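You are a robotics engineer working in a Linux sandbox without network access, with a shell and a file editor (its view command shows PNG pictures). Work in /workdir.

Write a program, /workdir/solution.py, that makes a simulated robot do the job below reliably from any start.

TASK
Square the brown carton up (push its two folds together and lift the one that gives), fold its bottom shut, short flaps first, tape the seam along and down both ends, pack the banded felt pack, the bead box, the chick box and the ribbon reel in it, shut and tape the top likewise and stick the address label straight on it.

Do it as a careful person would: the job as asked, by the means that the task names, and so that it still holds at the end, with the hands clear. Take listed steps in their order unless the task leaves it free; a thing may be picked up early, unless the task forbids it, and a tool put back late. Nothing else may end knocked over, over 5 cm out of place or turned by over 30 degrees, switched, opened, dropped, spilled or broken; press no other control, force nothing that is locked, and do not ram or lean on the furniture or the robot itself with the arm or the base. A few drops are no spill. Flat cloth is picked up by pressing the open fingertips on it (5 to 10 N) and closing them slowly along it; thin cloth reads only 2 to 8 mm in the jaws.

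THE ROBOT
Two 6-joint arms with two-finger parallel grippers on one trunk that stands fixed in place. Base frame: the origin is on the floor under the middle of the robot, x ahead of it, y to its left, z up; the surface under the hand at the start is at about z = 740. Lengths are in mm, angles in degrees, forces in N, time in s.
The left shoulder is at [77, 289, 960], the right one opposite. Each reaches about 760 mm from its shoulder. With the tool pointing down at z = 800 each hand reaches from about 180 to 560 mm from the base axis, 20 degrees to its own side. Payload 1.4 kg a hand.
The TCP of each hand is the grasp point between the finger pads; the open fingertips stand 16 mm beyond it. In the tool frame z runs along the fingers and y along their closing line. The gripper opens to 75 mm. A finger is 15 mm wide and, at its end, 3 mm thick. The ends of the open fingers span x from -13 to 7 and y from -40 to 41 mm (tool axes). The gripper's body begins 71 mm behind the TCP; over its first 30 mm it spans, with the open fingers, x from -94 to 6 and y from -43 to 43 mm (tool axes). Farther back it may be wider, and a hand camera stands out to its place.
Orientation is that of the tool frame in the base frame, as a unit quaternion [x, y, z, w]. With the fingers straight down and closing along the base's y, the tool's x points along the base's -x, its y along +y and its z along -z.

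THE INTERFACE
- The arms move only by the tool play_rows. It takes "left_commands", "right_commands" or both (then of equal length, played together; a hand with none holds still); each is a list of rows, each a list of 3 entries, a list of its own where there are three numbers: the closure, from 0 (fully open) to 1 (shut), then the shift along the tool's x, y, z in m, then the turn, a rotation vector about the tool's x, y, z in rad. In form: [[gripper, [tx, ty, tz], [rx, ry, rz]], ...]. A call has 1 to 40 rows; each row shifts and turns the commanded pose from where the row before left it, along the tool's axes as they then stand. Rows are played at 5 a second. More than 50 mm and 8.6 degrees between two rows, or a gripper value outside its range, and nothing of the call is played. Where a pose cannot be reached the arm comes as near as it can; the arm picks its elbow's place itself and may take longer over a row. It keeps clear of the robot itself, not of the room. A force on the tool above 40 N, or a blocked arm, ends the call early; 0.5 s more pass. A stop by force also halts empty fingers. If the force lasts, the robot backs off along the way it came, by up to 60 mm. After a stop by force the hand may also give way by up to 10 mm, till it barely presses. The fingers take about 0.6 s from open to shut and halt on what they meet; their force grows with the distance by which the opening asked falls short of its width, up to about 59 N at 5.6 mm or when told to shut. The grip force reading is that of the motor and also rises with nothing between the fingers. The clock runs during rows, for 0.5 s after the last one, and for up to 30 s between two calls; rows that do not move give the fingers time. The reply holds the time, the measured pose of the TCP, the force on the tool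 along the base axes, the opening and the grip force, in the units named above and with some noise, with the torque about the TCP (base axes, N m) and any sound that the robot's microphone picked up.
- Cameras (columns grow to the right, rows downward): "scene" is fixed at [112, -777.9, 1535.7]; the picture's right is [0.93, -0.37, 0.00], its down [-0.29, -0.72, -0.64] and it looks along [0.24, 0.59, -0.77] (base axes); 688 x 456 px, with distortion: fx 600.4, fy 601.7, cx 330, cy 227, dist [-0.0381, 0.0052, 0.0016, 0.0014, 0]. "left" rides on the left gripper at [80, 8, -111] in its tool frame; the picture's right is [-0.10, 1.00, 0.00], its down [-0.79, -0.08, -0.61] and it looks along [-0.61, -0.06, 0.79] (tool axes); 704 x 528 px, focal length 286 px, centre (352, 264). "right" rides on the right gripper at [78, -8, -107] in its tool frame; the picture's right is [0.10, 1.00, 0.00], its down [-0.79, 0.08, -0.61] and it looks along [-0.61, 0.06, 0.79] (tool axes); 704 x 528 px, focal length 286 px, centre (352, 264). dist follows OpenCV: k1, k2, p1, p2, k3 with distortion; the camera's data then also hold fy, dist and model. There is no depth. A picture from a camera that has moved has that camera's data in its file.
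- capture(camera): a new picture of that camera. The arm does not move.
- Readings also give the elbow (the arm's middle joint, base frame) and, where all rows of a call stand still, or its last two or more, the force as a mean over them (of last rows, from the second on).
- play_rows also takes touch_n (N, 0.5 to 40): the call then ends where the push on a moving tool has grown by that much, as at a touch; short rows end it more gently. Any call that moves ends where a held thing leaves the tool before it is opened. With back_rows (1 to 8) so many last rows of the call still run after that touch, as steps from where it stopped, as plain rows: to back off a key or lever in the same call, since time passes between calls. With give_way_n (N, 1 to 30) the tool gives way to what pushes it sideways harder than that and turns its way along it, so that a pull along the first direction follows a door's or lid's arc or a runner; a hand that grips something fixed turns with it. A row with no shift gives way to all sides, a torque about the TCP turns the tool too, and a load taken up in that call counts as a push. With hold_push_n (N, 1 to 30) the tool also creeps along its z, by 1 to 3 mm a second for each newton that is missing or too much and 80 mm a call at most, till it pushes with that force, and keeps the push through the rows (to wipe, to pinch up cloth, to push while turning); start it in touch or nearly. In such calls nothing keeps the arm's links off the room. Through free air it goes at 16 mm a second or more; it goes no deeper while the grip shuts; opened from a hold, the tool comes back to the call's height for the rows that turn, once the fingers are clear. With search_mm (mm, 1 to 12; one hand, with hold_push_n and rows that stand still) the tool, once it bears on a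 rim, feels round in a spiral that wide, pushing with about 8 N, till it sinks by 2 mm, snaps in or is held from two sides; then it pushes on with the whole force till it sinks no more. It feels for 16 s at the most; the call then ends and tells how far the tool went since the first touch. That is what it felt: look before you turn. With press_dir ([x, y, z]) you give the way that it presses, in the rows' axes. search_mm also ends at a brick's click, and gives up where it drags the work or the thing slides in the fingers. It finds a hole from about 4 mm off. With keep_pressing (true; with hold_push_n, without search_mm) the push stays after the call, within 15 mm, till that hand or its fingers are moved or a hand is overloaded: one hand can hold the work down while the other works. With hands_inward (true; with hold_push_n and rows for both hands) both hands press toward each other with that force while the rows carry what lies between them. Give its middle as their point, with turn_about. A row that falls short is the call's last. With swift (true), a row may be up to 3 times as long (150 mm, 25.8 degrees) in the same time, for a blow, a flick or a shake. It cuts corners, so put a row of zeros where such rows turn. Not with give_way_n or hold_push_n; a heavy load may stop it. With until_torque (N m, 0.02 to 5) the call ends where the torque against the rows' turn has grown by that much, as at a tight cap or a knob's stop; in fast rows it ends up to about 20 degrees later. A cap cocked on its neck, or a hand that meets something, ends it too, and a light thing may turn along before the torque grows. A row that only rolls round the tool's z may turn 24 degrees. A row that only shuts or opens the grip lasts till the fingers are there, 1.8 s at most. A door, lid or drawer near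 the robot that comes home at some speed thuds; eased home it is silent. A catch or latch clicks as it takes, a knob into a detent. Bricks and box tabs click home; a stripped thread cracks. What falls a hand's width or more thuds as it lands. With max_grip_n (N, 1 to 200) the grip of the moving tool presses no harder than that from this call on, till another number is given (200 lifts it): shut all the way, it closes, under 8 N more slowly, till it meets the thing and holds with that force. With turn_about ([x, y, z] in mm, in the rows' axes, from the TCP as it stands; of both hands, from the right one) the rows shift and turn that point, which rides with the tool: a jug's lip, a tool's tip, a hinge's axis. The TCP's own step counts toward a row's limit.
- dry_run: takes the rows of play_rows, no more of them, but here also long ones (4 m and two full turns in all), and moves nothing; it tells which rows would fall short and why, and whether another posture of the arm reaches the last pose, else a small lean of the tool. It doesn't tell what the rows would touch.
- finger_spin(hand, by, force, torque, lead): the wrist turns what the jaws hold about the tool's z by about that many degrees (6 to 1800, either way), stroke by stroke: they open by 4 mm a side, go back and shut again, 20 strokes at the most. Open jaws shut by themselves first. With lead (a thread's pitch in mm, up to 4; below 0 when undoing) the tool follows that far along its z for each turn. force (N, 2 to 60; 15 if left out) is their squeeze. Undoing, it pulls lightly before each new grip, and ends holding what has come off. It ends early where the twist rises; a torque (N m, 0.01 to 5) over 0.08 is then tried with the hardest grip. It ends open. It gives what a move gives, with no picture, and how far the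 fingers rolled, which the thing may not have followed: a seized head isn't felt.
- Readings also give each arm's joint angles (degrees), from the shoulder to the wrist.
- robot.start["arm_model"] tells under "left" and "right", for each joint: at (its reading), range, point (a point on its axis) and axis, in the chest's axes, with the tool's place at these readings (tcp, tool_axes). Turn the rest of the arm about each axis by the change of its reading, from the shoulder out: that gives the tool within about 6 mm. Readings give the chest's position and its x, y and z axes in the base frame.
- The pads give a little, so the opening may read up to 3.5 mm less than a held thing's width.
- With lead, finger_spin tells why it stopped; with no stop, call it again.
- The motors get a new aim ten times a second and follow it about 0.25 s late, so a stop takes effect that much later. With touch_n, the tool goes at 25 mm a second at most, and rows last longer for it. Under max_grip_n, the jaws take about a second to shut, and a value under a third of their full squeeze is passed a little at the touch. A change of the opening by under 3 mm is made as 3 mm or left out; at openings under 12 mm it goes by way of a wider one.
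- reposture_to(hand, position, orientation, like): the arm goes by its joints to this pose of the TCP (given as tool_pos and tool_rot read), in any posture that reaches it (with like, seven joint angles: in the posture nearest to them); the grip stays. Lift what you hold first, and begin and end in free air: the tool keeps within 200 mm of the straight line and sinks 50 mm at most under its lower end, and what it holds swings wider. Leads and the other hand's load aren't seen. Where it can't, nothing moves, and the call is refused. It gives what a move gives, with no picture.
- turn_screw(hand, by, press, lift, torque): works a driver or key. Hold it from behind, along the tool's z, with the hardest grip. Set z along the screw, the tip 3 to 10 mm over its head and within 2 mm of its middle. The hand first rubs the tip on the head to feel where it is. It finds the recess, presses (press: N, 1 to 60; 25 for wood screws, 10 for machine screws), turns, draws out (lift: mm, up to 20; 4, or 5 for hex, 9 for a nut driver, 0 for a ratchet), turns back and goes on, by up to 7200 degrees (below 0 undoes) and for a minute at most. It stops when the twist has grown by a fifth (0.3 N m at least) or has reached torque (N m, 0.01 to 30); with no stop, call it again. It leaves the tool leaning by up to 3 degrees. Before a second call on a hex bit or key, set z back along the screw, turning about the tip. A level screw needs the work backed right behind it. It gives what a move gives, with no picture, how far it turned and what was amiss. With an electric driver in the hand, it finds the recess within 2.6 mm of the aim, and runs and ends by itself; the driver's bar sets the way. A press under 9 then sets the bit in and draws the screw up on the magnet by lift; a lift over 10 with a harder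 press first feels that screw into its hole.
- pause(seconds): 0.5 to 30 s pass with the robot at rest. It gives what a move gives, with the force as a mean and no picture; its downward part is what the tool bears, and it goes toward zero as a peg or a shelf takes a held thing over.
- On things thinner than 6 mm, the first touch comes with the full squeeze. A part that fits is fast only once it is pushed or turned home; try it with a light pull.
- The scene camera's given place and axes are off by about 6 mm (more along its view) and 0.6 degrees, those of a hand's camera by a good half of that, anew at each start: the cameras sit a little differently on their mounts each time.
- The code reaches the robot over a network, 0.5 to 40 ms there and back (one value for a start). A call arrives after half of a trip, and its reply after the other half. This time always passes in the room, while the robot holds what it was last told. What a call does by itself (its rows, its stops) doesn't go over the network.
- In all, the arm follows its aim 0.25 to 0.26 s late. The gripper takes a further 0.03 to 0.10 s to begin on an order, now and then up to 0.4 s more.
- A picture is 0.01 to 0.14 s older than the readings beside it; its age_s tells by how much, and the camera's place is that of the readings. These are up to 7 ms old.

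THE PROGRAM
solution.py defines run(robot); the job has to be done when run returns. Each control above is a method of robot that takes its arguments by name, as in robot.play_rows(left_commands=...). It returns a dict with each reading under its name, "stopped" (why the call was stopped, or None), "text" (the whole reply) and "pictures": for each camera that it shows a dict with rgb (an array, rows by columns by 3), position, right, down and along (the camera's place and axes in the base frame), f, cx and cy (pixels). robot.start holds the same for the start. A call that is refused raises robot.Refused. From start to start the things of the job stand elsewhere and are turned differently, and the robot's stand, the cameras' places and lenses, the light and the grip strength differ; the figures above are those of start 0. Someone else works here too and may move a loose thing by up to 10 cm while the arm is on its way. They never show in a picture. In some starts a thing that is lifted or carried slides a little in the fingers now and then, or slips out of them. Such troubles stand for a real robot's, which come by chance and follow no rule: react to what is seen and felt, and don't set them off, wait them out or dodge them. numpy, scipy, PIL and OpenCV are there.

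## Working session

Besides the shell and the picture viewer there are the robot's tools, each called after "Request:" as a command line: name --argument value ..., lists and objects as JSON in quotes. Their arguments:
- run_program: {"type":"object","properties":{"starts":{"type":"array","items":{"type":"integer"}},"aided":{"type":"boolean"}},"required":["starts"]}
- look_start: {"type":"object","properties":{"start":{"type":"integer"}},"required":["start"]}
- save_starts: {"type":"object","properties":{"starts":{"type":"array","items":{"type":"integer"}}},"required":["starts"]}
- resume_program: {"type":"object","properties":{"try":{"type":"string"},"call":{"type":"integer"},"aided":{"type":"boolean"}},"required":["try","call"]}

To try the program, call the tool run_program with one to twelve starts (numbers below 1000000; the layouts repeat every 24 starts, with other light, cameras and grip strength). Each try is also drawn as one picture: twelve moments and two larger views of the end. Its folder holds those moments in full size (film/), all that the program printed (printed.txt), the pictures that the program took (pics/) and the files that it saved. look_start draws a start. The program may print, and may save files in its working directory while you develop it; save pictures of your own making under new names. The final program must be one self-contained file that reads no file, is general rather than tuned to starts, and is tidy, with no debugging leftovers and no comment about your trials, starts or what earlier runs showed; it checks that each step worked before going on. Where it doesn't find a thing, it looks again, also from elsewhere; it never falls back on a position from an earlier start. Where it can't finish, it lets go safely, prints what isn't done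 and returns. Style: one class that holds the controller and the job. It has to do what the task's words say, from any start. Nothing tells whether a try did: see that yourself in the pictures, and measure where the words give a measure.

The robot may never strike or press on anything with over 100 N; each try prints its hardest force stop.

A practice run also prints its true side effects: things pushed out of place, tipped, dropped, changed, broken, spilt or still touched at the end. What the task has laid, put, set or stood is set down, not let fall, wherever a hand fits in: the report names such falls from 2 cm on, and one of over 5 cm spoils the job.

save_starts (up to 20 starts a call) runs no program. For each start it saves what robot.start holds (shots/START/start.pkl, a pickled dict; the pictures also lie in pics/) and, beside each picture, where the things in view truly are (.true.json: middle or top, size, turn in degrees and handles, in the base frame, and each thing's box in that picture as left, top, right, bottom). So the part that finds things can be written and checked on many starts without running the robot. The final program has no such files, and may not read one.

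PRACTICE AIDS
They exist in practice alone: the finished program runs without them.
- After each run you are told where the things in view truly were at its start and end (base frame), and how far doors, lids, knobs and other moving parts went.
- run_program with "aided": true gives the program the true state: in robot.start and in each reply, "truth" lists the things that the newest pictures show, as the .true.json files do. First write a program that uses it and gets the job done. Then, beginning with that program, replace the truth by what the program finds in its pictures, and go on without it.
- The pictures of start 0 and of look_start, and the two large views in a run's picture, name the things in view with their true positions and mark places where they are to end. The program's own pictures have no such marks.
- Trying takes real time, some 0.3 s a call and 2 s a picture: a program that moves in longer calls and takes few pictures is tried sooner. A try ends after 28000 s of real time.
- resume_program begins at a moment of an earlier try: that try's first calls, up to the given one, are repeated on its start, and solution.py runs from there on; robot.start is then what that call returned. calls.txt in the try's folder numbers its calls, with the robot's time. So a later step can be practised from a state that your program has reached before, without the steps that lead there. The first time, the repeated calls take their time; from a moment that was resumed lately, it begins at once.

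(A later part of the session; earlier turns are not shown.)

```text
truly, at the start (base frame, mm): brown carton middle [434.0, -277.0, 742.0], turned -91.0 degrees; banded felt pack middle [460.0, 125.0, 753.0], turned 93.0 degrees; brown carton inside top [392.0, -276.0, 818.0], turned -91.0 degrees; bead box middle [552.0, -117.0, 754.0], turned 131.0 degrees; chick box middle [316.0, 45.0, 757.0], turned -170.0 degrees; ribbon reel middle [279.0, 151.0, 752.0], turned -70.0 degrees; address label middle [588.0, 55.0, 815.0], turned -90.0 degrees; brown carton front bottom flap middle [348.0, -275.0, 742.0], turned to 0.0 degrees (shut 90.0, open 0.0); brown carton left bottom flap middle [352.0, -240.0, 748.0], turned to 0.0 degrees (shut 90.0, open 0.0); brown carton left wall middle [435.0, -241.0, 748.0], turned to 2.0 degrees (shut 90.0, open 0.0); brown carton back bottom flap middle [346.0, -425.0, 751.0], turned to 0.0 degrees (shut 90.0, open 0.0); brown carton back wall middle [432.0, -426.0, 751.0], turned to 178.0 degrees (shut 90.0, open 0.0); brown carton front top flap middle [520.0, -278.0, 742.0], turned to 0.0 degrees (shut 90.0, open 0.0); brown carton left top flap middle [517.0, -242.0, 748.0], turned to 0.0 degrees (shut 90.0, open 0.0); brown carton back top flap middle [519.0, -427.0, 751.0], turned to 0.0 degrees (shut 90.0, open 0.0); red tape gun middle [467.0, -623.0, 769.0], turned 5.0 degrees
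truly, at the end (base frame, mm): brown carton middle [400.0, -201.0, 790.0], turned 143.0 degrees; address label middle [431.0, -163.0, 840.0], turned -128.0 degrees; brown carton front top flap middle [423.0, -171.0, 838.0], turned to 90.2 degrees (shut 90.0, open 0.0); brown carton left top flap middle [505.0, -184.0, 834.0], turned to 90.3 degrees (shut 90.0, open 0.0); brown carton right top flap middle [388.0, -95.0, 834.0], turned to 89.9 degrees (shut 90.0, open 0.0); brown carton left wall middle [536.0, -207.0, 790.0], turned to 89.7 degrees (shut 90.0, open 0.0); brown carton back top flap middle [470.0, -109.0, 838.0], turned to 89.9 degrees (shut 90.0, open 0.0); red tape gun middle [463.0, -626.0, 769.0], turned 5.0 degrees; brown carton right wall middle [357.0, -72.0, 790.0], turned to 89.7 degrees (shut 90.0, open 0.0); brown carton back wall middle [493.0, -78.0, 790.0], turned to 90.3 degrees (shut 90.0, open 0.0)
truly, parts that move: brown carton front bottom flap turns from 90 (shut) to 0 (open) degrees: 0 at the start, -1.7 to 90.4 on the way, 89.9 at the end; brown carton left bottom flap turns from 90 (shut) to 0 (open) degrees: 0 at the start, 0 to 149.1 on the way, 89.7 at the end; brown carton left wall turns from 90 (shut) to 0 (open) degrees: 2 at the start, 2 to 135 on the way, 89.7 at the end; brown carton back bottom flap turns from 90 (shut) to 0 (open) degrees: 0 at the start, -19.4 to 90.2 on the way, 89.9 at the end; brown carton back wall turns from 90 (shut) to 0 (open) degrees: 178 at the start, 45 to 178 on the way, 90.3 at the end; brown carton front top flap turns from 90 (shut) to 0 (open) degrees: 0 at the start, -2.1 to 90.3 on the way, 90.2 at the end; brown carton left top flap turns from 90 (shut) to 0 (open) degrees: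 0 at the start, -13.8 to 149 on the way, 90.3 at the end; brown carton back top flap turns from 90 (shut) to 0 (open) degrees: 0 at the start, 0 to 90.1 on the way, 89.9 at the end

start 47: the program ran to its end; ended at 1096 s after 608 calls; force stops 0; side effects: none; picture: runs/138_start47/film.png
truly, at the start (base frame, mm): banded felt pack middle [398.0, 172.0, 753.0], turned -2.0 degrees; brown carton inside top [518.0, -193.0, 818.0], turned -121.0 degrees; bead box middle [387.0, -82.0, 754.0], turned -166.0 degrees; chick box middle [343.0, 15.0, 757.0], turned -161.0 degrees; ribbon reel middle [288.0, 165.0, 752.0], turned 129.0 degrees; address label middle [596.0, 69.0, 815.0], turned -65.0 degrees; brown carton back bottom flap middle [403.0, -298.0, 751.0], turned to 0.0 degrees (shut 90.0, open 0.0); brown carton right bottom flap middle [388.0, -331.0, 744.0], turned to -0.0 degrees (shut 90.0, open 0.0); brown carton front bottom flap middle [480.0, -170.0, 742.0], turned to 0.0 degrees (shut 90.0, open 0.0); brown carton left bottom flap middle [501.0, -142.0, 748.0], turned to 0.0 degrees (shut 90.0, open 0.0); brown carton back wall middle [477.0, -343.0, 751.0], turned to 178.0 degrees (shut 90.0, open 0.0); brown carton right wall middle [458.0, -373.0, 744.0], turned to 2.0 degrees (shut 90.0, open 0.0); brown carton left wall middle [572.0, -184.0, 748.0], turned to 2.0 degrees (shut 90.0, open 0.0); label feeder middle [619.0, 80.0, 777.0], turned -65.0 degrees; brown carton back top flap middle [551.0, -387.0, 751.0], turned to 0.0 degrees (shut 90.0, open 0.0); brown carton right top flap middle [529.0, -415.0, 744.0], turned to -0.0 degrees (shut 90.0, open 0.0)
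truly, at the end (base frame, mm): brown carton middle [384.0, -192.0, 790.0], turned 143.0 degrees; address label middle [413.0, -155.0, 840.0], turned -127.0 degrees; brown carton front top flap middle [407.0, -162.0, 838.0], turned to 90.3 degrees (shut 90.0, open 0.0); brown carton left top flap middle [489.0, -176.0, 834.0], turned to 90.2 degrees (shut 90.0, open 0.0); brown carton left wall middle [519.0, -199.0, 790.0], turned to 89.6 degrees (shut 90.0, open 0.0); red tape gun middle [509.0, -557.0, 769.0], turned -4.0 degrees; brown carton right top flap middle [372.0, -86.0, 833.0], turned to 91.6 degrees (shut 90.0, open 0.0); brown carton back top flap middle [454.0, -100.0, 838.0], turned to 90.2 degrees (shut 90.0, open 0.0); brown carton right wall middle [342.0, -63.0, 790.0], turned to 89.6 degrees (shut 90.0, open 0.0); brown carton back wall middle [477.0, -70.0, 790.0], turned to 90.4 degrees (shut 90.0, open 0.0)
truly, parts that move: brown carton back bottom flap turns from 90 (shut) to 0 (open) degrees: 0 at the start, -19.2 to 90.3 on the way, 90 at the end; brown carton right bottom flap turns from 90 (shut) to 0 (open) degrees: -0 at the start, -0 to 148.7 on the way, 89.7 at the end; brown carton front bottom flap turns from 90 (shut) to 0 (open) degrees: 0 at the start, 0 to 90.3 on the way, 90 at the end; brown carton left bottom flap turns from 90 (shut) to 0 (open) degrees: 0 at the start, 0 to 147.7 on the way, 89.7 at the end; brown carton back wall turns from 90 (shut) to 0 (open) degrees: 178 at the start, 45 to 178 on the way, 90.4 at the end; brown carton right wall turns from 90 (shut) to 0 (open) degrees: 2 at the start, 2 to 135 on the way, 89.6 at the end; brown carton left wall turns from 90 (shut) to 0 (open) degrees: 2 at the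 start, 2 to 135 on the way, 89.6 at the end; brown carton back top flap turns from 90 (shut) to 0 (open) degrees: 0 at the start, 0 to 90.4 on the way, 90.2 at the end

start 77: the program ran to its end; ended at 1078 s after 564 calls; force stops 0; side effects: none; picture: runs/138_start77/film.png
truly, at the start (base frame, mm): brown carton middle [468.0, -168.0, 742.0], turned -33.0 degrees; banded felt pack middle [499.0, 71.0, 753.0], turned 109.0 degrees; brown carton inside top [445.0, -203.0, 818.0], turned -33.0 degrees; bead box middle [498.0, 181.0, 754.0], turned -4.0 degrees; chick box middle [647.0, -27.0, 757.0], turned 117.0 degrees; ribbon reel middle [402.0, 99.0, 752.0], turned 102.0 degrees; address label middle [651.0, 220.0, 815.0], turned -90.0 degrees; brown carton left bottom flap middle [394.0, -218.0, 748.0], turned to 0.0 degrees (shut 90.0, open 0.0); brown carton left wall middle [438.0, -149.0, 748.0], turned to 2.0 degrees (shut 90.0, open 0.0); brown carton front bottom flap middle [421.0, -241.0, 742.0], turned to 0.0 degrees (shut 90.0, open 0.0); brown carton left top flap middle [483.0, -79.0, 748.0], turned to 0.0 degrees (shut 90.0, open 0.0); brown carton front top flap middle [514.0, -95.0, 742.0], turned to 0.0 degrees (shut 90.0, open 0.0); brown carton back bottom flap middle [548.0, -321.0, 751.0], turned to 0.0 degrees (shut 90.0, open 0.0); brown carton back wall middle [594.0, -249.0, 751.0], turned to 178.0 degrees (shut 90.0, open 0.0); brown carton back top flap middle [641.0, -176.0, 751.0], turned to 0.0 degrees (shut 90.0, open 0.0)
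truly, at the end (base frame, mm): brown carton middle [392.0, -161.0, 790.0], turned 138.0 degrees; address label middle [420.0, -125.0, 840.0], turned -133.0 degrees; brown carton front top flap middle [417.0, -133.0, 838.0], turned to 90.2 degrees (shut 90.0, open 0.0); brown carton left top flap middle [495.0, -152.0, 834.0], turned to 89.9 degrees (shut 90.0, open 0.0); red tape gun middle [534.0, -503.0, 769.0], turned -18.0 degrees; brown carton left wall middle [524.0, -177.0, 790.0], turned to 87.4 degrees (shut 90.0, open 0.0); brown carton back top flap middle [464.0, -71.0, 838.0], turned to 90.1 degrees (shut 90.0, open 0.0); brown carton right top flap middle [387.0, -51.0, 833.0], turned to 92.1 degrees (shut 90.0, open 0.0)
truly, parts that move: brown carton left bottom flap turns from 90 (shut) to 0 (open) degrees: 0 at the start, 0 to 148.9 on the way, 89.7 at the end; brown carton left wall turns from 90 (shut) to 0 (open) degrees: 2 at the start, 2 to 135 on the way, 87.4 at the end; brown carton front bottom flap turns from 90 (shut) to 0 (open) degrees: 0 at the start, -3 to 90.4 on the way, 89.9 at the end; brown carton left top flap turns from 90 (shut) to 0 (open) degrees: 0 at the start, -11.8 to 148.7 on the way, 89.9 at the end; brown carton front top flap turns from 90 (shut) to 0 (open) degrees: 0 at the start, -1.1 to 90.4 on the way, 90.2 at the end; brown carton back bottom flap turns from 90 (shut) to 0 (open) degrees: 0 at the start, -16.6 to 90.3 on the way, 89.9 at the end; brown carton back wall turns from 90 (shut) to 0 (open) degrees: 178 at the start, 45 to 178 on the way, 92.6 at the end; brown carton back top flap turns from 90 (shut) to 0 (open) degrees: 0 at the start, 0 to 90.3 on the way, 90.1 at the end

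start 78: the program ran to its end; ended at 1281 s after 699 calls; force stops 0; side effects: none; picture: runs/138_start78/film.png
truly, at the start (base frame, mm): brown carton middle [526.0, -149.0, 742.0], turned -84.0 degrees; banded felt pack middle [492.0, 219.0, 753.0], turned -100.0 degrees; brown carton inside top [484.0, -154.0, 818.0], turned -84.0 degrees; bead box middle [328.0, 162.0, 754.0], turned 57.0 degrees; chick box middle [436.0, 38.0, 757.0], turned -113.0 degrees; ribbon reel middle [327.0, 1.0, 752.0], turned -147.0 degrees; address label middle [613.0, 117.0, 815.0], turned -108.0 degrees; brown carton left bottom flap middle [440.0, -123.0, 748.0], turned to 0.0 degrees (shut 90.0, open 0.0); brown carton front bottom flap middle [440.0, -159.0, 742.0], turned to 0.0 degrees (shut 90.0, open 0.0); brown carton back bottom flap middle [456.0, -308.0, 751.0], turned to 0.0 degrees (shut 90.0, open 0.0); brown carton left wall middle [522.0, -114.0, 748.0], turned to 2.0 degrees (shut 90.0, open 0.0); brown carton right bottom flap middle [464.0, -342.0, 744.0], turned to -0.0 degrees (shut 90.0, open 0.0); brown carton back wall middle [542.0, -298.0, 751.0], turned to 178.0 degrees (shut 90.0, open 0.0); brown carton right wall middle [546.0, -333.0, 744.0], turned to 2.0 degrees (shut 90.0, open 0.0); brown carton left top flap middle [604.0, -105.0, 748.0], turned to 0.0 degrees (shut 90.0, open 0.0); brown carton front top flap middle [611.0, -139.0, 742.0], turned to 0.0 degrees (shut 90.0, open 0.0)
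truly, at the end (base frame, mm): brown carton middle [399.0, -178.0, 790.0], turned 143.0 degrees; address label middle [427.0, -143.0, 840.0], turned -127.0 degrees; brown carton front top flap middle [422.0, -147.0, 838.0], turned to 90.3 degrees (shut 90.0, open 0.0); brown carton left top flap middle [502.0, -160.0, 834.0], turned to 90.0 degrees (shut 90.0, open 0.0); red tape gun middle [536.0, -548.0, 769.0], turned -6.0 degrees; brown carton left wall middle [533.0, -182.0, 790.0], turned to 88.7 degrees (shut 90.0, open 0.0); brown carton right top flap middle [385.0, -71.0, 833.0], turned to 91.8 degrees (shut 90.0, open 0.0); brown carton back top flap middle [465.0, -83.0, 838.0], turned to 90.1 degrees (shut 90.0, open 0.0); brown carton front bottom flap middle [422.0, -147.0, 742.0], turned to 89.9 degrees (shut 90.0, open 0.0); brown carton right wall middle [354.0, -49.0, 790.0], turned to 88.7 degrees (shut 90.0, open 0.0)
truly, parts that move: brown carton left bottom flap turns from 90 (shut) to 0 (open) degrees: 0 at the start, 0 to 151.5 on the way, 89.7 at the end; brown carton front bottom flap turns from 90 (shut) to 0 (open) degrees: 0 at the start, -2.8 to 90.3 on the way, 89.9 at the end; brown carton back bottom flap turns from 90 (shut) to 0 (open) degrees: 0 at the start, -17.9 to 90.2 on the way, 89.9 at the end; brown carton left wall turns from 90 (shut) to 0 (open) degrees: 2 at the start, 2 to 135 on the way, 88.7 at the end; brown carton right bottom flap turns from 90 (shut) to 0 (open) degrees: -0 at the start, -0 to 147.7 on the way, 89.7 at the end; brown carton back wall turns from 90 (shut) to 0 (open) degrees: 178 at the start, 45 to 178 on the way, 91.3 at the end; brown carton right wall turns from 90 (shut) to 0 (open)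 degrees: 2 at the start, 2 to 135 on the way, 88.7 at the end; brown carton left top flap turns from 90 (shut) to 0 (open) degrees: 0 at the start, -13.6 to 147.6 on the way, 90 at the end

start 79: the program ran to its end; ended at 1201 s after 658 calls; force stops 0; side effects: none; picture: runs/138_start79/film.png
truly, at the start (base frame, mm): brown carton middle [372.0, -189.0, 742.0], turned -67.0 degrees; banded felt pack middle [409.0, 217.0, 753.0], turned 163.0 degrees; brown carton inside top [333.0, -206.0, 818.0], turned -67.0 degrees; bead box middle [338.0, 60.0, 754.0], turned -82.0 degrees; chick box middle [555.0, 160.0, 757.0], turned -19.0 degrees; ribbon reel middle [437.0, 53.0, 752.0], turned 87.0 degrees; address label middle [630.0, 37.0, 815.0], turned -92.0 degrees; brown carton left bottom flap middle [282.0, -189.0, 748.0], turned to 0.0 degrees (shut 90.0, open 0.0); brown carton left wall middle [358.0, -157.0, 748.0], turned to 2.0 degrees (shut 90.0, open 0.0); brown carton front bottom flap middle [292.0, -223.0, 742.0], turned to 0.0 degrees (shut 90.0, open 0.0); brown carton left top flap middle [434.0, -125.0, 748.0], turned to 0.0 degrees (shut 90.0, open 0.0); brown carton front top flap middle [451.0, -156.0, 742.0], turned to 0.0 degrees (shut 90.0, open 0.0); brown carton back bottom flap middle [350.0, -361.0, 751.0], turned to 0.0 degrees (shut 90.0, open 0.0); brown carton back wall middle [430.0, -327.0, 751.0], turned to 178.0 degrees (shut 90.0, open 0.0); brown carton back top flap middle [509.0, -294.0, 751.0], turned to 0.0 degrees (shut 90.0, open 0.0)
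truly, at the end (base frame, mm): brown carton middle [388.0, -188.0, 790.0], turned 143.0 degrees; address label middle [419.0, -150.0, 840.0], turned -128.0 degrees; brown carton front top flap middle [411.0, -158.0, 838.0], turned to 90.2 degrees (shut 90.0, open 0.0); red tape gun middle [490.0, -512.0, 769.0], turned 3.0 degrees; brown carton left top flap middle [494.0, -172.0, 834.0], turned to 89.9 degrees (shut 90.0, open 0.0); brown carton left wall middle [524.0, -195.0, 790.0], turned to 90.4 degrees (shut 90.0, open 0.0); brown carton right top flap middle [376.0, -83.0, 834.0], turned to 89.9 degrees (shut 90.0, open 0.0); brown carton back top flap middle [459.0, -97.0, 838.0], turned to 90.0 degrees (shut 90.0, open 0.0); brown carton right wall middle [346.0, -60.0, 790.0], turned to 90.4 degrees (shut 90.0, open 0.0); brown carton back wall middle [482.0, -67.0, 790.0], turned to 89.6 degrees (shut 90.0, open 0.0)
truly, parts that move: brown carton left bottom flap turns from 90 (shut) to 0 (open) degrees: 0 at the start, 0 to 149.2 on the way, 89.7 at the end; brown carton left wall turns from 90 (shut) to 0 (open) degrees: 2 at the start, 2 to 135 on the way, 90.4 at the end; brown carton front bottom flap turns from 90 (shut) to 0 (open) degrees: 0 at the start, -2 to 90.4 on the way, 89.9 at the end; brown carton left top flap turns from 90 (shut) to 0 (open) degrees: 0 at the start, -13.5 to 144.8 on the way, 89.9 at the end; brown carton front top flap turns from 90 (shut) to 0 (open) degrees: 0 at the start, -1.8 to 90.3 on the way, 90.2 at the end; brown carton back bottom flap turns from 90 (shut) to 0 (open) degrees: 0 at the start, -16.6 to 90.2 on the way, 89.9 at the end; brown carton back wall turns from 90 (shut) to 0 (open) degrees: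 178 at the start, 45 to 178 on the way, 89.6 at the end; brown carton back top flap turns from 90 (shut) to 0 (open) degrees: 0 at the start, 0 to 90.3 on the way, 90 at the end

start 81: the program ran to its end; ended at 1194 s after 651 calls; force stops 0; side effects: none; picture: runs/138_start81/film.png
truly, at the start (base frame, mm): brown carton middle [424.0, -142.0, 742.0], turned -112.0 degrees; banded felt pack middle [430.0, 159.0, 753.0], turned 39.0 degrees; brown carton inside top [385.0, -127.0, 818.0], turned -112.0 degrees; bead box middle [307.0, 66.0, 754.0], turned 129.0 degrees; chick box middle [303.0, 190.0, 757.0], turned 21.0 degrees; ribbon reel middle [516.0, 45.0, 752.0], turned 161.0 degrees; address label middle [556.0, 169.0, 815.0], turned -101.0 degrees; brown carton front bottom flap middle [344.0, -110.0, 742.0], turned to 0.0 degrees (shut 90.0, open 0.0); brown carton left bottom flap middle [361.0, -79.0, 748.0], turned to 0.0 degrees (shut 90.0, open 0.0); brown carton back bottom flap middle [288.0, -249.0, 751.0], turned to 0.0 degrees (shut 90.0, open 0.0); brown carton left wall middle [437.0, -110.0, 748.0], turned to 2.0 degrees (shut 90.0, open 0.0); brown carton back wall middle [368.0, -282.0, 751.0], turned to 178.0 degrees (shut 90.0, open 0.0); brown carton right bottom flap middle [279.0, -283.0, 744.0], turned to -0.0 degrees (shut 90.0, open 0.0); brown carton right wall middle [355.0, -314.0, 744.0], turned to 2.0 degrees (shut 90.0, open 0.0); brown carton left top flap middle [514.0, -141.0, 748.0], turned to 0.0 degrees (shut 90.0, open 0.0); brown carton front top flap middle [504.0, -175.0, 742.0], turned to 0.0 degrees (shut 90.0, open 0.0)
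truly, at the end (base frame, mm): brown carton middle [393.0, -168.0, 790.0], turned 141.0 degrees; address label middle [423.0, -130.0, 840.0], turned -130.0 degrees; red tape gun middle [480.0, -516.0, 769.0], turned 25.0 degrees; brown carton front top flap middle [417.0, -139.0, 838.0], turned to 90.2 degrees (shut 90.0, open 0.0); brown carton left top flap middle [496.0, -155.0, 834.0], turned to 89.9 degrees (shut 90.0, open 0.0); brown carton left wall middle [527.0, -178.0, 790.0], turned to 88.1 degrees (shut 90.0, open 0.0); brown carton back top flap middle [463.0, -76.0, 838.0], turned to 90.0 degrees (shut 90.0, open 0.0); brown carton right top flap middle [384.0, -60.0, 833.0], turned to 91.8 degrees (shut 90.0, open 0.0); label feeder middle [582.0, 165.0, 777.0], turned -101.0 degrees; brown carton right wall middle [353.0, -37.0, 790.0], turned to 88.1 degrees (shut 90.0, open 0.0)
truly, parts that move: brown carton front bottom flap turns from 90 (shut) to 0 (open) degrees: 0 at the start, -2 to 90.4 on the way, 89.9 at the end; brown carton left bottom flap turns from 90 (shut) to 0 (open) degrees: 0 at the start, 0 to 149.8 on the way, 89.7 at the end; brown carton back bottom flap turns from 90 (shut) to 0 (open) degrees: 0 at the start, -18 to 90.3 on the way, 89.9 at the end; brown carton left wall turns from 90 (shut) to 0 (open) degrees: 2 at the start, 2 to 135 on the way, 88.1 at the end; brown carton back wall turns from 90 (shut) to 0 (open) degrees: 178 at the start, 45 to 178 on the way, 91.9 at the end; brown carton right bottom flap turns from 90 (shut) to 0 (open) degrees: -0 at the start, -0 to 144.2 on the way, 89.7 at the end; brown carton right wall turns from 90 (shut) to 0 (open) degrees: 2 at the start, 2 to 135 on the way,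 88.1 at the end; brown carton left top flap turns from 90 (shut) to 0 (open) degrees: 0 at the start, -13.2 to 143.1 on the way, 89.9 at the end

start 83: the program ran to its end; ended at 1252 s after 683 calls; force stops 0; side effects: none; picture: runs/138_start83/film.png
truly, at the start (base frame, mm): brown carton middle [440.0, -248.0, 742.0], turned -7.0 degrees; banded felt pack middle [520.0, 158.0, 753.0], turned -119.0 degrees; brown carton inside top [435.0, -290.0, 818.0], turned -7.0 degrees; bead box middle [511.0, 28.0, 754.0], turned -23.0 degrees; chick box middle [663.0, -40.0, 757.0], turned 34.0 degrees; ribbon reel middle [353.0, 76.0, 752.0], turned -89.0 degrees; address label middle [654.0, 144.0, 815.0], turned -93.0 degrees; brown carton left top flap middle [414.0, -162.0, 748.0], turned to 0.0 degrees (shut 90.0, open 0.0); brown carton left wall middle [405.0, -244.0, 748.0], turned to 2.0 degrees (shut 90.0, open 0.0); brown carton front top flap middle [450.0, -162.0, 742.0], turned to 0.0 degrees (shut 90.0, open 0.0); brown carton left bottom flap middle [396.0, -326.0, 748.0], turned to 0.0 degrees (shut 90.0, open 0.0); brown carton front bottom flap middle [430.0, -334.0, 742.0], turned to 0.0 degrees (shut 90.0, open 0.0); brown carton back top flap middle [599.0, -179.0, 751.0], turned to 0.0 degrees (shut 90.0, open 0.0); brown carton back wall middle [589.0, -265.0, 751.0], turned to 178.0 degrees (shut 90.0, open 0.0); brown carton back bottom flap middle [579.0, -351.0, 751.0], turned to 0.0 degrees (shut 90.0, open 0.0); brown carton right top flap middle [633.0, -187.0, 744.0], turned to -0.0 degrees (shut 90.0, open 0.0)
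truly, at the end (base frame, mm): brown carton middle [395.0, -178.0, 790.0], turned 143.0 degrees; address label middle [425.0, -140.0, 840.0], turned -126.0 degrees; brown carton front top flap middle [418.0, -148.0, 838.0], turned to 90.2 degrees (shut 90.0, open 0.0); brown carton left top flap middle [503.0, -161.0, 833.0], turned to 91.3 degrees (shut 90.0, open 0.0); red tape gun middle [564.0, -482.0, 769.0], turned 7.0 degrees; brown carton left wall middle [533.0, -184.0, 790.0], turned to 91.5 degrees (shut 90.0, open 0.0); brown carton right top flap middle [383.0, -75.0, 834.0], turned to 90.7 degrees (shut 90.0, open 0.0); brown carton back top flap middle [468.0, -88.0, 838.0], turned to 89.9 degrees (shut 90.0, open 0.0); brown carton right wall middle [353.0, -51.0, 790.0], turned to 91.5 degrees (shut 90.0, open 0.0)
truly, parts that move: brown carton left top flap turns from 90 (shut) to 0 (open) degrees: 0 at the start, -13.6 to 150.7 on the way, 91.3 at the end; brown carton left wall turns from 90 (shut) to 0 (open) degrees: 2 at the start, 2 to 135 on the way, 91.5 at the end; brown carton front top flap turns from 90 (shut) to 0 (open) degrees: 0 at the start, -1.1 to 90.4 on the way, 90.2 at the end; brown carton left bottom flap turns from 90 (shut) to 0 (open) degrees: 0 at the start, 0 to 146.8 on the way, 89.7 at the end; brown carton front bottom flap turns from 90 (shut) to 0 (open) degrees: 0 at the start, -2 to 90.4 on the way, 90 at the end; brown carton back top flap turns from 90 (shut) to 0 (open) degrees: 0 at the start, 0 to 90.1 on the way, 89.9 at the end; brown carton back wall turns from 90 (shut) to 0 (open) degrees: 178 at the start, 45 to 178 on the way, 88.5 at the end; brown carton back bottom flap turns from 90 (shut)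 to 0 (open) degrees: 0 at the start, -18.5 to 90.2 on the way, 90 at the end

start 85: the program ran to its end; ended at 1057 s after 566 calls; force stops 0; side effects: none; picture: runs/138_start85/film.png
truly, at the start (base frame, mm): brown carton middle [383.0, -105.0, 742.0], turned -90.0 degrees; banded felt pack middle [249.0, 94.0, 753.0], turned 108.0 degrees; brown carton inside top [341.0, -105.0, 818.0], turned -90.0 degrees; bead box middle [350.0, 100.0, 754.0], turned -49.0 degrees; chick box middle [423.0, 76.0, 757.0], turned -90.0 degrees; ribbon reel middle [273.0, 259.0, 752.0], turned -118.0 degrees; address label middle [538.0, 155.0, 815.0], turned -90.0 degrees; brown carton front bottom flap middle [297.0, -105.0, 742.0], turned to 0.0 degrees (shut 90.0, open 0.0); brown carton left bottom flap middle [301.0, -70.0, 748.0], turned to 0.0 degrees (shut 90.0, open 0.0); brown carton left wall middle [383.0, -70.0, 748.0], turned to 2.0 degrees (shut 90.0, open 0.0); brown carton back bottom flap middle [297.0, -255.0, 751.0], turned to 0.0 degrees (shut 90.0, open 0.0); label feeder middle [564.0, 155.0, 777.0], turned -90.0 degrees; brown carton back wall middle [383.0, -255.0, 751.0], turned to 178.0 degrees (shut 90.0, open 0.0); brown carton right bottom flap middle [301.0, -290.0, 744.0], turned to -0.0 degrees (shut 90.0, open 0.0); brown carton left top flap middle [465.0, -70.0, 748.0], turned to 0.0 degrees (shut 90.0, open 0.0); brown carton right wall middle [383.0, -290.0, 744.0], turned to 2.0 degrees (shut 90.0, open 0.0)
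truly, at the end (base frame, mm): brown carton middle [395.0, -175.0, 790.0], turned 141.0 degrees; address label middle [425.0, -137.0, 840.0], turned -129.0 degrees; red tape gun middle [412.0, -524.0, 769.0], turned 4.0 degrees; brown carton front top flap middle [419.0, -145.0, 838.0], turned to 90.2 degrees (shut 90.0, open 0.0); brown carton left top flap middle [500.0, -161.0, 834.0], turned to 89.9 degrees (shut 90.0, open 0.0); brown carton left wall middle [530.0, -185.0, 790.0], turned to 89.4 degrees (shut 90.0, open 0.0); brown carton right top flap middle [386.0, -68.0, 834.0], turned to 90.3 degrees (shut 90.0, open 0.0); brown carton back top flap middle [467.0, -84.0, 838.0], turned to 90.1 degrees (shut 90.0, open 0.0); label feeder middle [564.0, 155.0, 777.0], turned -90.0 degrees; brown carton right wall middle [356.0, -44.0, 790.0], turned to 89.4 degrees (shut 90.0, open 0.0)
truly, parts that move: brown carton front bottom flap turns from 90 (shut) to 0 (open) degrees: 0 at the start, -1.8 to 90.3 on the way, 89.9 at the end; brown carton left bottom flap turns from 90 (shut) to 0 (open) degrees: 0 at the start, 0 to 145.2 on the way, 89.7 at the end; brown carton left wall turns from 90 (shut) to 0 (open) degrees: 2 at the start, 2 to 135 on the way, 89.4 at the end; brown carton back bottom flap turns from 90 (shut) to 0 (open) degrees: 0 at the start, -18.5 to 90.3 on the way, 89.9 at the end; brown carton back wall turns from 90 (shut) to 0 (open) degrees: 178 at the start, 45 to 178 on the way, 90.6 at the end; brown carton right bottom flap turns from 90 (shut) to 0 (open) degrees: -0 at the start, -0 to 145.6 on the way, 89.7 at the end; brown carton left top flap turns from 90 (shut) to 0 (open) degrees: 0 at the start, -11.5 to 145.9 on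 the way, 89.9 at the end; brown carton right wall turns from 90 (shut) to 0 (open) degrees: 2 at the start, 2 to 135 on the way, 89.4 at the end

start 86: the program ran to its end; ended at 636 s after 324 calls; force stops 0; side effects: none; picture: runs/138_start86/film.png
truly, at the start (base frame, mm): brown carton middle [448.0, -254.0, 742.0], turned -96.0 degrees; banded felt pack middle [545.0, 8.0, 753.0], turned -87.0 degrees; brown carton inside top [406.0, -250.0, 818.0], turned -96.0 degrees; bead box middle [583.0, 121.0, 754.0], turned 19.0 degrees; chick box middle [466.0, 107.0, 757.0], turned 8.0 degrees; ribbon reel middle [367.0, 96.0, 752.0], turned 146.0 degrees; address label middle [638.0, 5.0, 815.0], turned -90.0 degrees; brown carton left bottom flap middle [369.0, -211.0, 748.0], turned to 0.0 degrees (shut 90.0, open 0.0); brown carton front bottom flap middle [362.0, -245.0, 742.0], turned to 0.0 degrees (shut 90.0, open 0.0); brown carton left wall middle [451.0, -219.0, 748.0], turned to 2.0 degrees (shut 90.0, open 0.0); brown carton back bottom flap middle [347.0, -394.0, 751.0], turned to 0.0 degrees (shut 90.0, open 0.0); brown carton back wall middle [433.0, -403.0, 751.0], turned to 178.0 degrees (shut 90.0, open 0.0); brown carton left top flap middle [533.0, -227.0, 748.0], turned to 0.0 degrees (shut 90.0, open 0.0); brown carton front top flap middle [533.0, -262.0, 742.0], turned to 0.0 degrees (shut 90.0, open 0.0); brown carton back top flap middle [519.0, -411.0, 751.0], turned to 0.0 degrees (shut 90.0, open 0.0)
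truly, at the end (base frame, mm): brown carton middle [424.0, -171.0, 864.0], turned -29.0 degrees; banded felt pack middle [382.0, 182.0, 753.0], turned 179.0 degrees; brown carton inside top [461.0, -104.0, 906.0], turned -29.0 degrees; bead box middle [583.0, 121.0, 754.0], turned 19.0 degrees; chick box middle [438.0, 15.0, 760.0], turned 3.0 degrees; ribbon reel middle [367.0, 96.0, 752.0], turned 146.0 degrees; address label middle [638.0, 5.0, 815.0], turned -90.0 degrees; brown carton front bottom flap middle [424.0, -171.0, 950.0], turned to -0.0 degrees (shut 90.0, open 0.0); brown carton back bottom flap middle [527.0, -53.0, 950.0], turned to -4.1 degrees (shut 90.0, open 0.0); brown carton right bottom flap middle [573.0, -167.0, 946.0], turned to 0.0 degrees (shut 90.0, open 0.0); brown carton left bottom flap middle [377.0, -59.0, 946.0], turned to -0.3 degrees (shut 90.0, open 0.0); brown carton back wall middle [525.0, -55.0, 864.0], turned to 102.8 degrees (shut 90.0, open 0.0); brown carton left wall middle [377.0, -59.0, 864.0], turned to 77.2 degrees (shut 90.0, open 0.0); brown carton right wall middle [573.0, -167.0, 864.0], turned to 77.2 degrees (shut 90.0, open 0.0); brown carton back top flap middle [525.0, -56.0, 778.0], turned to 1.5 degrees (shut 90.0, open 0.0); brown carton front top flap middle [424.0, -171.0, 778.0], turned to -0.1 degrees (shut 90.0, open 0.0)
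truly, parts that move: brown carton left bottom flap turns from 90 (shut) to 0 (open) degrees: 0 at the start, -0.3 to 0.9 on the way, -0.3 at the end; brown carton front bottom flap turns from 90 (shut) to 0 (open) degrees: 0 at the start, -0.4 to 10.8 on the way, -0 at the end; brown carton left wall turns from 90 (shut) to 0 (open) degrees: 2 at the start, 2 to 135 on the way, 77.2 at the end; brown carton back bottom flap turns from 90 (shut) to 0 (open) degrees: 0 at the start, -17.9 to 0 on the way, -4.1 at the end; brown carton back wall turns from 90 (shut) to 0 (open) degrees: 178 at the start, 45 to 178 on the way, 102.8 at the end; brown carton left top flap turns from 90 (shut) to 0 (open) degrees: 0 at the start, 0 to 1 on the way, 0.9 at the end; brown carton front top flap turns from 90 (shut) to 0 (open) degrees: 0 at the start, -1.3 to 6.7 on the way, -0.1 at the end; brown carton back top flap turns from 90 (shut) to 0 (open) degrees: 0 at the start, -2.3 to 1.9 on the way, 1.5 at the end
```

```bash
cd /workdir; ./rs.sh 138 16; python3 /tmp/wall.py 138 | cut -c1-60
```

```text
--- start32: 190 361.6 == step 6 fold the bottom's long flaps c
 38  55.9 survey flat 0.99; gun 0.97; felt 0.99; bead 0.94; chick 0.76; ribbon 0.95; feeder 0.87;
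  !! 63 stopped in row 1 (left hand): the held thing left the tool
move the ribbon reel out of the way: the ribbon reel has slipped out of the fingers.
tape the bottom: the gun has slipped out of the fingers.
  !! 268 stopped in row 17 (right hand): the arm was blocked (forearm on something outside)
  !! 269  {'hardest press of base, trunk or arm so far': '239 N'}
  !! 270  {'hardest press of base, trunk or arm so far': '239 N'}
turn the tape gun to the hand: an arm was stopped on its way.
  !! 271  {'hardest press of base, trunk or arm so far': '239 N'}
  !! 272  {'hardest press of base, trunk or arm so far': '239 N'}
  !! 273  {'hardest press of base, trunk or arm so far': '239 N'}
  !! 274  {'hardest press of base, trunk or arm so far': '239 N'}
  !! 275  {'hardest press of base, trunk or arm so far': '239 N'}
  !! 276  {'hardest press of base, trunk or arm so far': '239 N'}
  !! 279  {'hardest press of base, trunk or arm so far': '239 N'}
  !! 280 stopped in row 17 (right hand): the arm was blocked (forearm on something outside)
--- start34: 677 1249.5 == step 21 take the hands away cpu 0
 38  55.9 survey flat 0.97; gun 0.90; felt 0.96; bead 0.62; chick 0.86; ribbon 0.96; feeder 0.72;
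 47  79.8 stays bead box False [2.6 0.0 0.3]
move the bead box out of the way: the bead box isn't between the fingers.
move the bead box out of the way: the hands find no way to the bead box.
 79 120.7 stays bead box False [-0.9 0.3 0.5]
move the bead box out of the way: the bead box isn't between the fingers.
stand it bottom up: the hands find no way to the carton.
  !! 535 stopped in row 3 (right hand): the held thing left the tool
  !! 538 stopped in row 1 (left hand): the held thing left the tool
668 1226.5 label true [-3 -21 50] yaw -93 [840.0, 841.0] True
--- start36: 529 964.2 == step 11 pack the bead box cpu 5
 38  57.2 survey flat 0.99; gun 0.96; felt 0.97; bead 0.86; chick 0.90; ribbon 0.94; feeder 0.78;
 46  78.2 stays bead box False [0.8 -0.6 0.0]
move the bead box out of the way: the bead box isn't between the fingers.
      2 tape the bottom: the tape didn't come all the way.
pack the chick box: the fingers missed the chick box.
552 1003.8 inside chick box False
pack the chick box: the fingers missed the chick box.
574 1041.8 inside chick box False
pack the chick box: the fingers missed the chick box.
596 1079.1 inside chick box False
pack the chick box: the fingers missed the chick box.
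617 1117.8 inside chick box False
pack the chick box: the fingers missed the chick box.
638 1157.1 inside chick box False
pack the chick box: the fingers missed the chick box.
FAIL Stuck('6 attempts to pack the chick box have failed') [('achieve', 2388)]
--- start44: 600 1122.4 == step 21 take the hands away cpu 0
 38  56.4 survey flat 0.96; gun 0.98; felt 0.99; bead 0.82; chick 0.84; ribbon 0.91; feeder 0.82;
375 689.5 stays ribbon reel False [-0.3 -1.2 3.1]
pack the ribbon reel: the ribbon reel isn't between the fingers.
387 713.2 inside ribbon reel False
591 1100.0 label true [2 -28 50] yaw -91 [840.0, 841.0] True
--- start47: 608 1095.7 == step 21 take the hands away cpu 0
 38  56.7 survey flat 0.97; gun 0.97; felt 0.97; bead 0.87; chick 0.83; ribbon 0.93; feeder 0.86;
  !! 427 stopped in row 2 (right hand): the held thing left the tool
  !! 476 stopped in row 6 (left hand): the arm was blocked (hand on something outside)
tape the top: an arm was stopped at its work.
599 1075.7 label true [1 -30 50] yaw -89 [840.0, 840.0] True
--- start77: 564 1078.2 == step 21 take the hands away cpu 0
 38  56.6 survey flat 0.99; gun 0.97; felt 0.98; bead 0.74; chick 0.84; ribbon 0.96; feeder 0.91;
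555 1055.0 label true [-0 -31 50] yaw -91 [840.0, 840.0] True
--- start78: 699 1281.1 == step 21 take the hands away cpu 0
 38  56.6 survey flat 0.99; gun 0.95; felt 0.98; bead 0.85; chick 0.70; ribbon 0.96; feeder 0.87;
pack the ribbon reel: the ribbon reel has slipped out of the fingers.
415 739.3 inside ribbon reel False
  !! 535 stopped in row 16 (right hand): the held thing left the tool
tape the top: the gun has slipped out of the fingers.
turn the tape gun to the hand: the hands find no way to the gun.
690 1258.2 label true [3 -32 50] yaw -90 [840.0, 841.0] True
--- start79: 658 1200.9 == step 21 take the hands away cpu 0
 38  56.3 survey flat 0.95; gun 0.96; felt 0.93; bead 0.82; chick 0.78; ribbon 0.89; feeder 0.81;
tape the bottom: the tape didn't come all the way.
  !! 219 stopped in row 30 (right hand): the held thing left the tool
372 680.4 stays bead box False [-1.9 -0.7 -11.4]
pack the bead box: the bead box isn't between the fingers.
384 703.9 inside bead box False
649 1178.8 label true [1 -28 50] yaw -91 [840.0, 841.0] True
--- start81: 651 1194.4 == step 21 take the hands away cpu 0
 38  56.3 survey flat 0.99; gun 0.96; felt 0.97; bead 0.94; chick 0.81; ribbon 0.93; feeder 0.86;
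tape the bottom: the tape didn't come all the way.
642 1170.4 label true [1 -28 50] yaw -91 [840.0, 840.0] True
--- start83: 683 1252.3 == step 21 take the hands away cpu 0
 38  55.9 survey flat 0.96; gun 0.97; felt 0.96; bead 0.89; chick 0.74; ribbon 0.91; feeder 0.90;
tape the top: the tape didn't come all the way.
674 1227.4 label true [-1 -29 50] yaw -89 [840.0, 841.0] True
--- start85: 566 1057.4 == step 21 take the hands away cpu 0
 38  56.5 survey flat 0.99; gun 0.97; felt 0.97; bead 0.88; chick 0.81; ribbon 0.95; feeder 0.89;
557 1033.2 label true [0 -29 50] yaw -90 [840.0, 840.0] True
--- start86: 139 280.3 == step 3 stand it bottom up cpu 28
 38  56.4 survey flat 0.96; gun 0.97; felt 0.99; bead 0.66; chick 0.84; ribbon 0.97; feeder 0.79;
      3 fold the bottom's short flaps: the carton isn't where it was.
      3 fold the bottom's short flaps: the fingers missed the flap.
FAIL Stuck("6 attempts to fold the bottom's short flaps have failed") [('achieve', 2388)]
138 32 245 B .rr.r .S x [119 119 119 119] Fx [-4.3 -3.7] Fy 
138 34 327 B .rr.r .S x [122 122 122 122] Fx [-4.8 -4.3] Fy 
138 34 626 T .rr.S .S x [118 119 120 119] Fx [-4.2 -3.1] Fy 
138 36 257 B .rr.. .. x [115 112 112 112] Fx [-3.8 -3.0] Fy 
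138 36 340 B ..... .S x [121 121 121 121] Fx [-3.6 -4.5] Fy 
138 36 417 B .rr.r .S x [119 120 120 120] Fx [-3.8 -2.9] Fy 
138 44 233 B .rr.r .S x [117 117 116 115] Fx [-2.0 -2.0] Fy 
138 44 537 T .rrrS .S x [120 120 121 121] Fx [-3.0 -2.8] Fy 
138 47 236 B .rr.r .S x [117 114 114 114] Fx [-3.7 -3.5] Fy 
138 47 545 T r.r.S .S x [120 121 122 122] Fx [-4.4 -2.4] Fy 
138 77 210 B .rr.r .S x [121 121 121 122] Fx [-4.2 -3.7] Fy 
138 77 501 T .r.rS .S x [123 123 123 123] Fx [-3.2 -3.0] Fy 
138 78 235 B .r.r. .S x [121 121 121 121] Fx [-4.1 -3.6] Fy 
138 78 636 T r.rrS .S x [112 112 113 113] Fx [-3.9 -2.8] Fy 
138 79 203 B .rr.. .. x [118 119 120 120] Fx [-4.5 -4.1] Fy 
138 79 292 B .rr.r .S x [117 117 118 118] Fx [-4.9 -3.0] Fy 
138 79 595 T ...r. .S x [121 121 122 122] Fx [-3.2 -3.1] Fy 
138 81 217 B .rr.. .. x [122 122 122 122] Fx [-4.2 -4.0] Fy 
138 81 295 B .rr.r .S x [117 117 118 118] Fx [-4.5 -4.0] Fy 
138 81 588 T .rr.S .S x [120 120 121 121] Fx [-3.0 -2.9] Fy 
138 83 253 B .rr.r .S x [123 123 124 125] Fx [-5.4 -5.1] Fy 
138 83 547 T ..... .S x [125 124 125 124] Fx [-3.6 -3.9] Fy 
138 83 620 T .rrrS .S x [121 122 122 115] Fx [-4.3 -4.5] Fy 
138 85 210 B .rr.r .S x [115 113 113 114] Fx [-4.3 -4.4] Fy 
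138 85 503 T r.r.S .S x [115 115 115 115] Fx [-4.7 -4.2] Fy 
```

```bash
cd /workdir; grep -v "hardest press of base, trunk or arm so far': '239 N'}$" runs/138_start32/log.txt | sed -n '/== step 6/,$p' | cut -c1-200 | head -70; cat src/38_room.py
```

```text
190 361.6 == step 6 fold the bottom's long flaps cpu 4
193 370.4    fit gun 1 x1 0.98 [619 -583 28] d [-2 -0 0]
197 373.6    fit gun 1 x1 0.93 [618 -582 28] d [-1 1 0]
197 373.6 stays gun True [-0.4 0.6 -0.5]
201 377.1 gun iou 0.985 area 40004 39773 shift [-1.5 -0.5] true [-7 -6 -3]
203 380.8    fit carton 1 x1 0.92 [418 -115 -0 -1 90 90 44 48 -0 -2 3 2] d [0 1 -0]
211 397.6 gun iou 0.910 area 40004 38126 shift [-11.0 -2.0] true [-1 6 5]
  !! 216  {'heard': 'rip, rip'}
  !! 247  {'heard': 'snap'}
  !! 252 stopped in row 24 (right hand): the held thing left the tool; the commanded pose is now the measured one {'heard': 'thud'}
Trouble while trying to tape the bottom: the gun has slipped out of the fingers.
261 480.5    fit gun 1 x1 -0.01 [618 -583 28] d [0 0 0]
261 480.5    fit gun 1 x1 -1.00 [60 -740 -180] d [0 0 0]
261 480.5    fit gun 1 x1 -1.00 [60 -668 -180] d [0 0 0]
261 480.5    fit gun 1 x1 -0.07 [60 -596 -180] d [0 0 0]
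263 482.5    fit gun 1 x1 -0.01 [618 -583 28] d [0 0 0]
263 482.5    fit gun 1 x1 0.89 [288 -496 92] d [-0 0 -0]
266 486.1    fit carton 2 x1 0.97 [418 -114 1 -0 90 90 90 90 -1 -1 3 2] d [-0 2 1]
266 486.1 BOX [418 -124 864] az137  bbf:90 btf:2 fbf:90 lbf:90 rbf:90 rw:90
Trouble while trying to turn the tape gun to the hand: an arm was stopped on its way.
278 506.4    fit carton 2 x1 0.98 [418 -115 -0 0 90 90 90 90 -1 -2 4 2] d [-0 -1 -0]
278 506.4 BOX [418 -124 864] az137  bbf:90 btf:2 fbf:90 lbf:90 rbf:90 rw:90
Trouble while trying to turn the tape gun to the hand: an arm was stopped on its way.
290 523.6    fit carton 2 x1 0.97 [416 -115 -0 0 90 90 90 90 -1 -1 5 2] d [-1 0 -0]
290 523.6 BOX [418 -124 864] az137  bbf:90 btf:2 fbf:90 lbf:90 rbf:90 rw:90
Trouble while trying to turn the tape gun to the hand: an arm was stopped on its way.
302 539.7    fit carton 2 x1 0.97 [418 -115 0 0 90 90 90 90 -1 -2 5 2] d [2 0 0]
302 539.7 BOX [418 -124 864] az137  bbf:90 btf:2 fbf:90 lbf:90 rbf:90 rw:90
Trouble while trying to turn the tape gun to the hand: an arm was stopped on its way.
314 556.8    fit carton 2 x1 0.97 [417 -115 -0 0 90 90 90 90 -1 -1 5 2] d [-1 0 -0]
314 556.8 BOX [418 -124 864] az137  bbf:90 btf:2 fbf:90 lbf:90 rbf:90 rw:90
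Trouble while trying to turn the tape gun to the hand: an arm was stopped on its way.
326 573.1    fit carton 2 x1 0.98 [417 -115 0 0 90 90 90 90 -1 -1 6 2] d [0 0 0]
326 573.1 BOX [418 -124 864] az137  bbf:90 btf:2 fbf:90 lbf:90 rbf:90 rw:90
Trouble while trying to turn the tape gun to the hand: an arm was stopped on its way.
338 589.4    fit carton 2 x1 0.98 [417 -115 0 -0 90 90 90 90 -1 -1 5 2] d [0 -0 0]
338 589.4 BOX [418 -124 864] az137  bbf:90 btf:2 fbf:90 lbf:90 rbf:90 rw:90
FAIL Stuck('6 attempts to turn the tape gun to the hand have failed') [('achieve', 2377), ('seal', 2062), ('achieve', 2377), ('take_gun', 1865), ('achieve', 2388)]

    # ------------------------------------------------------------------ making room

    def ashore(self, block):
        """How far a level block stays from the table's near and left edges; beyond them, zero."""
        return max(((spots(block)[:, :2] - self.corner) * vec(1, -1)).min(), 0)

    def gap(self, names, zones):
        """How far some things stay from some zones."""
        return min(block_gaps(spots(block), zones).min() for name in names for block in bulk(name, self.places[name]).values())

    def work_zones(self, work):
        """Where the opened carton stands while it is shut, is turned over, and stands while it is packed."""
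        return [patch((*work, WORK_AZIMUTH), -135, 135, 100), patch((*work, 0), -125, 115, 105), patch(PACKING, -125, 125, 95)]

    def flat_zones(self, goal):
        """Where the flat carton and the fingers go as it is drawn to a place, squared there and taken to be shut."""
        start, squared = self.places["flat carton"], vec(*goal[:2] + SLIDE * heading(goal[2])[:2], goal[2])
        return ([patch(between(start, goal, share), -110, 260, 124) for share in np.linspace(0.1, 1, 6)] + [patch(goal, -145, 290, 25)]
                + [patch(place, -115, 115, 120) for place in np.linspace(squared, (*self.work, WORK_AZIMUTH - 180), 4)[:3]])

    def choose_work(self, best):
        """The place near the best one for both hands at which the carton has the most room while it is shut."""

        def dislike(work):
            zones = self.work_zones(work)
            return (np.linalg.norm((work - best) / vec(12, 30)) ** 2 + np.maximum(25 - self.gap(["feeder"], zones), 0) / 3
                    + (self.ashore(patch((*work, WORK_AZIMUTH), -100, 100, 65)) == 0) * (450 - work[0]) / 5
                    + sum(self.gap([name], zones) < 0 for name in GOODS if name in self.blocks))

        self.work = min(best + np.column_stack(combinations((-10, 0, 10), range(-45, 31, 15))), key=dislike)

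    def awkwardness(self, goal):
        """How ill a place suits the squaring: for the arms' reach, the table's edge and the things that are in the way."""
        steps = [(2, 0, 0, 14, 0), (2, 18, 1, 0, 0), (30, 6, 0, 0, 0), (80, 4, 0, 0, 0), (105, 4, 0, 0, SLIDE)]
        ways, zones = self.squaring(on_table(goal), steps, dict.fromkeys(SIDE, 0)), self.flat_zones(goal)
        fixed = self.surroundings("table", "carton", *GOODS)
        shortfalls = [(16 - margin(way["aims"]).min()) / 5 for way in ways.values()]
        shortfalls += [(20 - self.clearance(hand, way["q"], fixed, way["opening"]).min()) / 8 for hand, way in ways.items()]
        shortfalls += [(15 - self.gap(["feeder", "gun"], zones)) / 6, (15 - self.gap(["feeder"], [patch(goal, SLIDE - 195, 0, 124)])) / 6,
                       (370 + max(-190 - goal[1], 0) / 2 + 3 * max(goal[2] + 90, 0) - goal[0]) / 15,
                       3 * (self.ashore(patch(goal, -125, 270, 70)) == 0)]
        return (np.maximum(shortfalls, 0) ** 2).sum()

    def squaring_place(self, leeway):
        """The flat carton's own place if that is nearly as good as the best one near it, else the best one."""
        place = self.places["flat carton"]
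        best = min(np.column_stack(combinations(range(350, 451, 20), range(-240, -89, 25), (-96, -90))),
                   key=lambda goal: self.awkwardness(goal) + np.linalg.norm(goal - place) / 100 + np.linalg.norm(goal - FLAT_PLACE) / 70
                   + 0.7 * sum(self.gap([name], self.flat_zones(goal)) < 10 for name in GOODS))
        near = np.linalg.norm((place - best) * vec(1, 1, 2)) < 4 * leeway
        return place if near or self.awkwardness(place) < self.awkwardness(best) + leeway else best

    def free_places(self, name, zones, near):
        """Places for a thing that lie clear of the zones and of the other things, the roomiest and nearest first."""
        others = [footprint(block) for block in self.surroundings("table", name)]
        x, y, azimuth = combinations(np.arange(200, 620, 15), np.arange(-680, 380, 15), range(-90, 90, 30))
        points = np.column_stack([x, y, 0 * x + TABLE])[:, None] + spots((0 * Z, np.eye(3), GOODS[name])) @ np.swapaxes(turn(Z, azimuth), 1, 2)
        room = block_gaps(points, others).min(1)
        free = block_gaps(points, others + zones).min(1) > 20
        dislike = np.maximum(55 - room, 0) / 8 + np.hypot(x - near[0], y - near[1]) / 60
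        for index in np.flatnonzero(free)[np.argsort(dislike[free])]:
            place = vec(x[index], y[index], azimuth[index])
            if self.ashore(bulk(name, place)[name]) > 14:
                yield place

    def tidy(self, zones):
        for name in sorted(GOODS, key=lambda name: self.places[name][1]):
            self.achieve(f"move the {name} out of the way", lambda: self.move_thing(
                name, chain(self.free_places(name, zones, STORE), self.free_places(name, [], STORE))), lambda: self.gap([name], zones) >= 8)

    def plan_drag(self, poses, arms, push=7, above=50):
        """Ways on which both hands press on a face, far apart, and draw it along; a function gives its middle and axes."""
        steps = [(0, above, 0), (0, 4, 0), *[(share, 0, push) for share in (0, 0.33, 0.67, 1)], (1, 4, 0), (1, above, 0)]
        tools, blocks, choices = ATTITUDES[ATTITUDES[:, 2, 2] < -cos(30)], self.surroundings("carton", "table"), []
        for arm in arms:
            arm = arm * np.sign((poses(0.33)[1] @ arm)[1])
            with suppress(Trouble):
                choices.append(self.plan_both("draw the carton", {hand: dict(point=TIP, opening=0, touching=True, knots=[
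                    press_knot(poses(share)[0] + poses(share)[1] @ (height * Z + SIDE[hand] * arm), Z, force, blocks, tools)
                    for share, height, force in steps]) for hand in SIDE}))
                choices[-1]["left"]["cost"] += (200 - np.linalg.norm(arm)) / 4
        return min(choices, key=lambda ways: sum(way["cost"] for way in ways.values()), default={"left": None})

    def draw_flat(self, goal):
        def place(share):
            start = self.places["flat carton"]
            return between(start, goal, share * 45 / max(abs(goal[2] - start[2]), 45))

        def face(share):
            origin, axes = on_table(place(share))
            return origin + axes @ vec(HALF_WIDTH, 0, 7), axes

        self.follow(self.approach("flat carton", lambda: self.plan_drag(face, DRAG_ARMS)), range(1, 8))
        self.note("flat carton", place(1))
        self.locate("flat carton")

    def make_room(self):
        """Move the goods that are in the way, and draw the flat carton to where the hands can square it."""
        self.choose_work(WORK)
        for leeway in (2.5, 2.5, 3, 4, 6, 8):
            goal = self.squaring_place(leeway)
            self.tidy(self.work_zones(self.work) + self.flat_zones(goal))
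            if goal is self.places["flat carton"]:
                return
            self.draw_flat(goal)
        raise Trouble("the flat carton doesn't come to where it has room")
```

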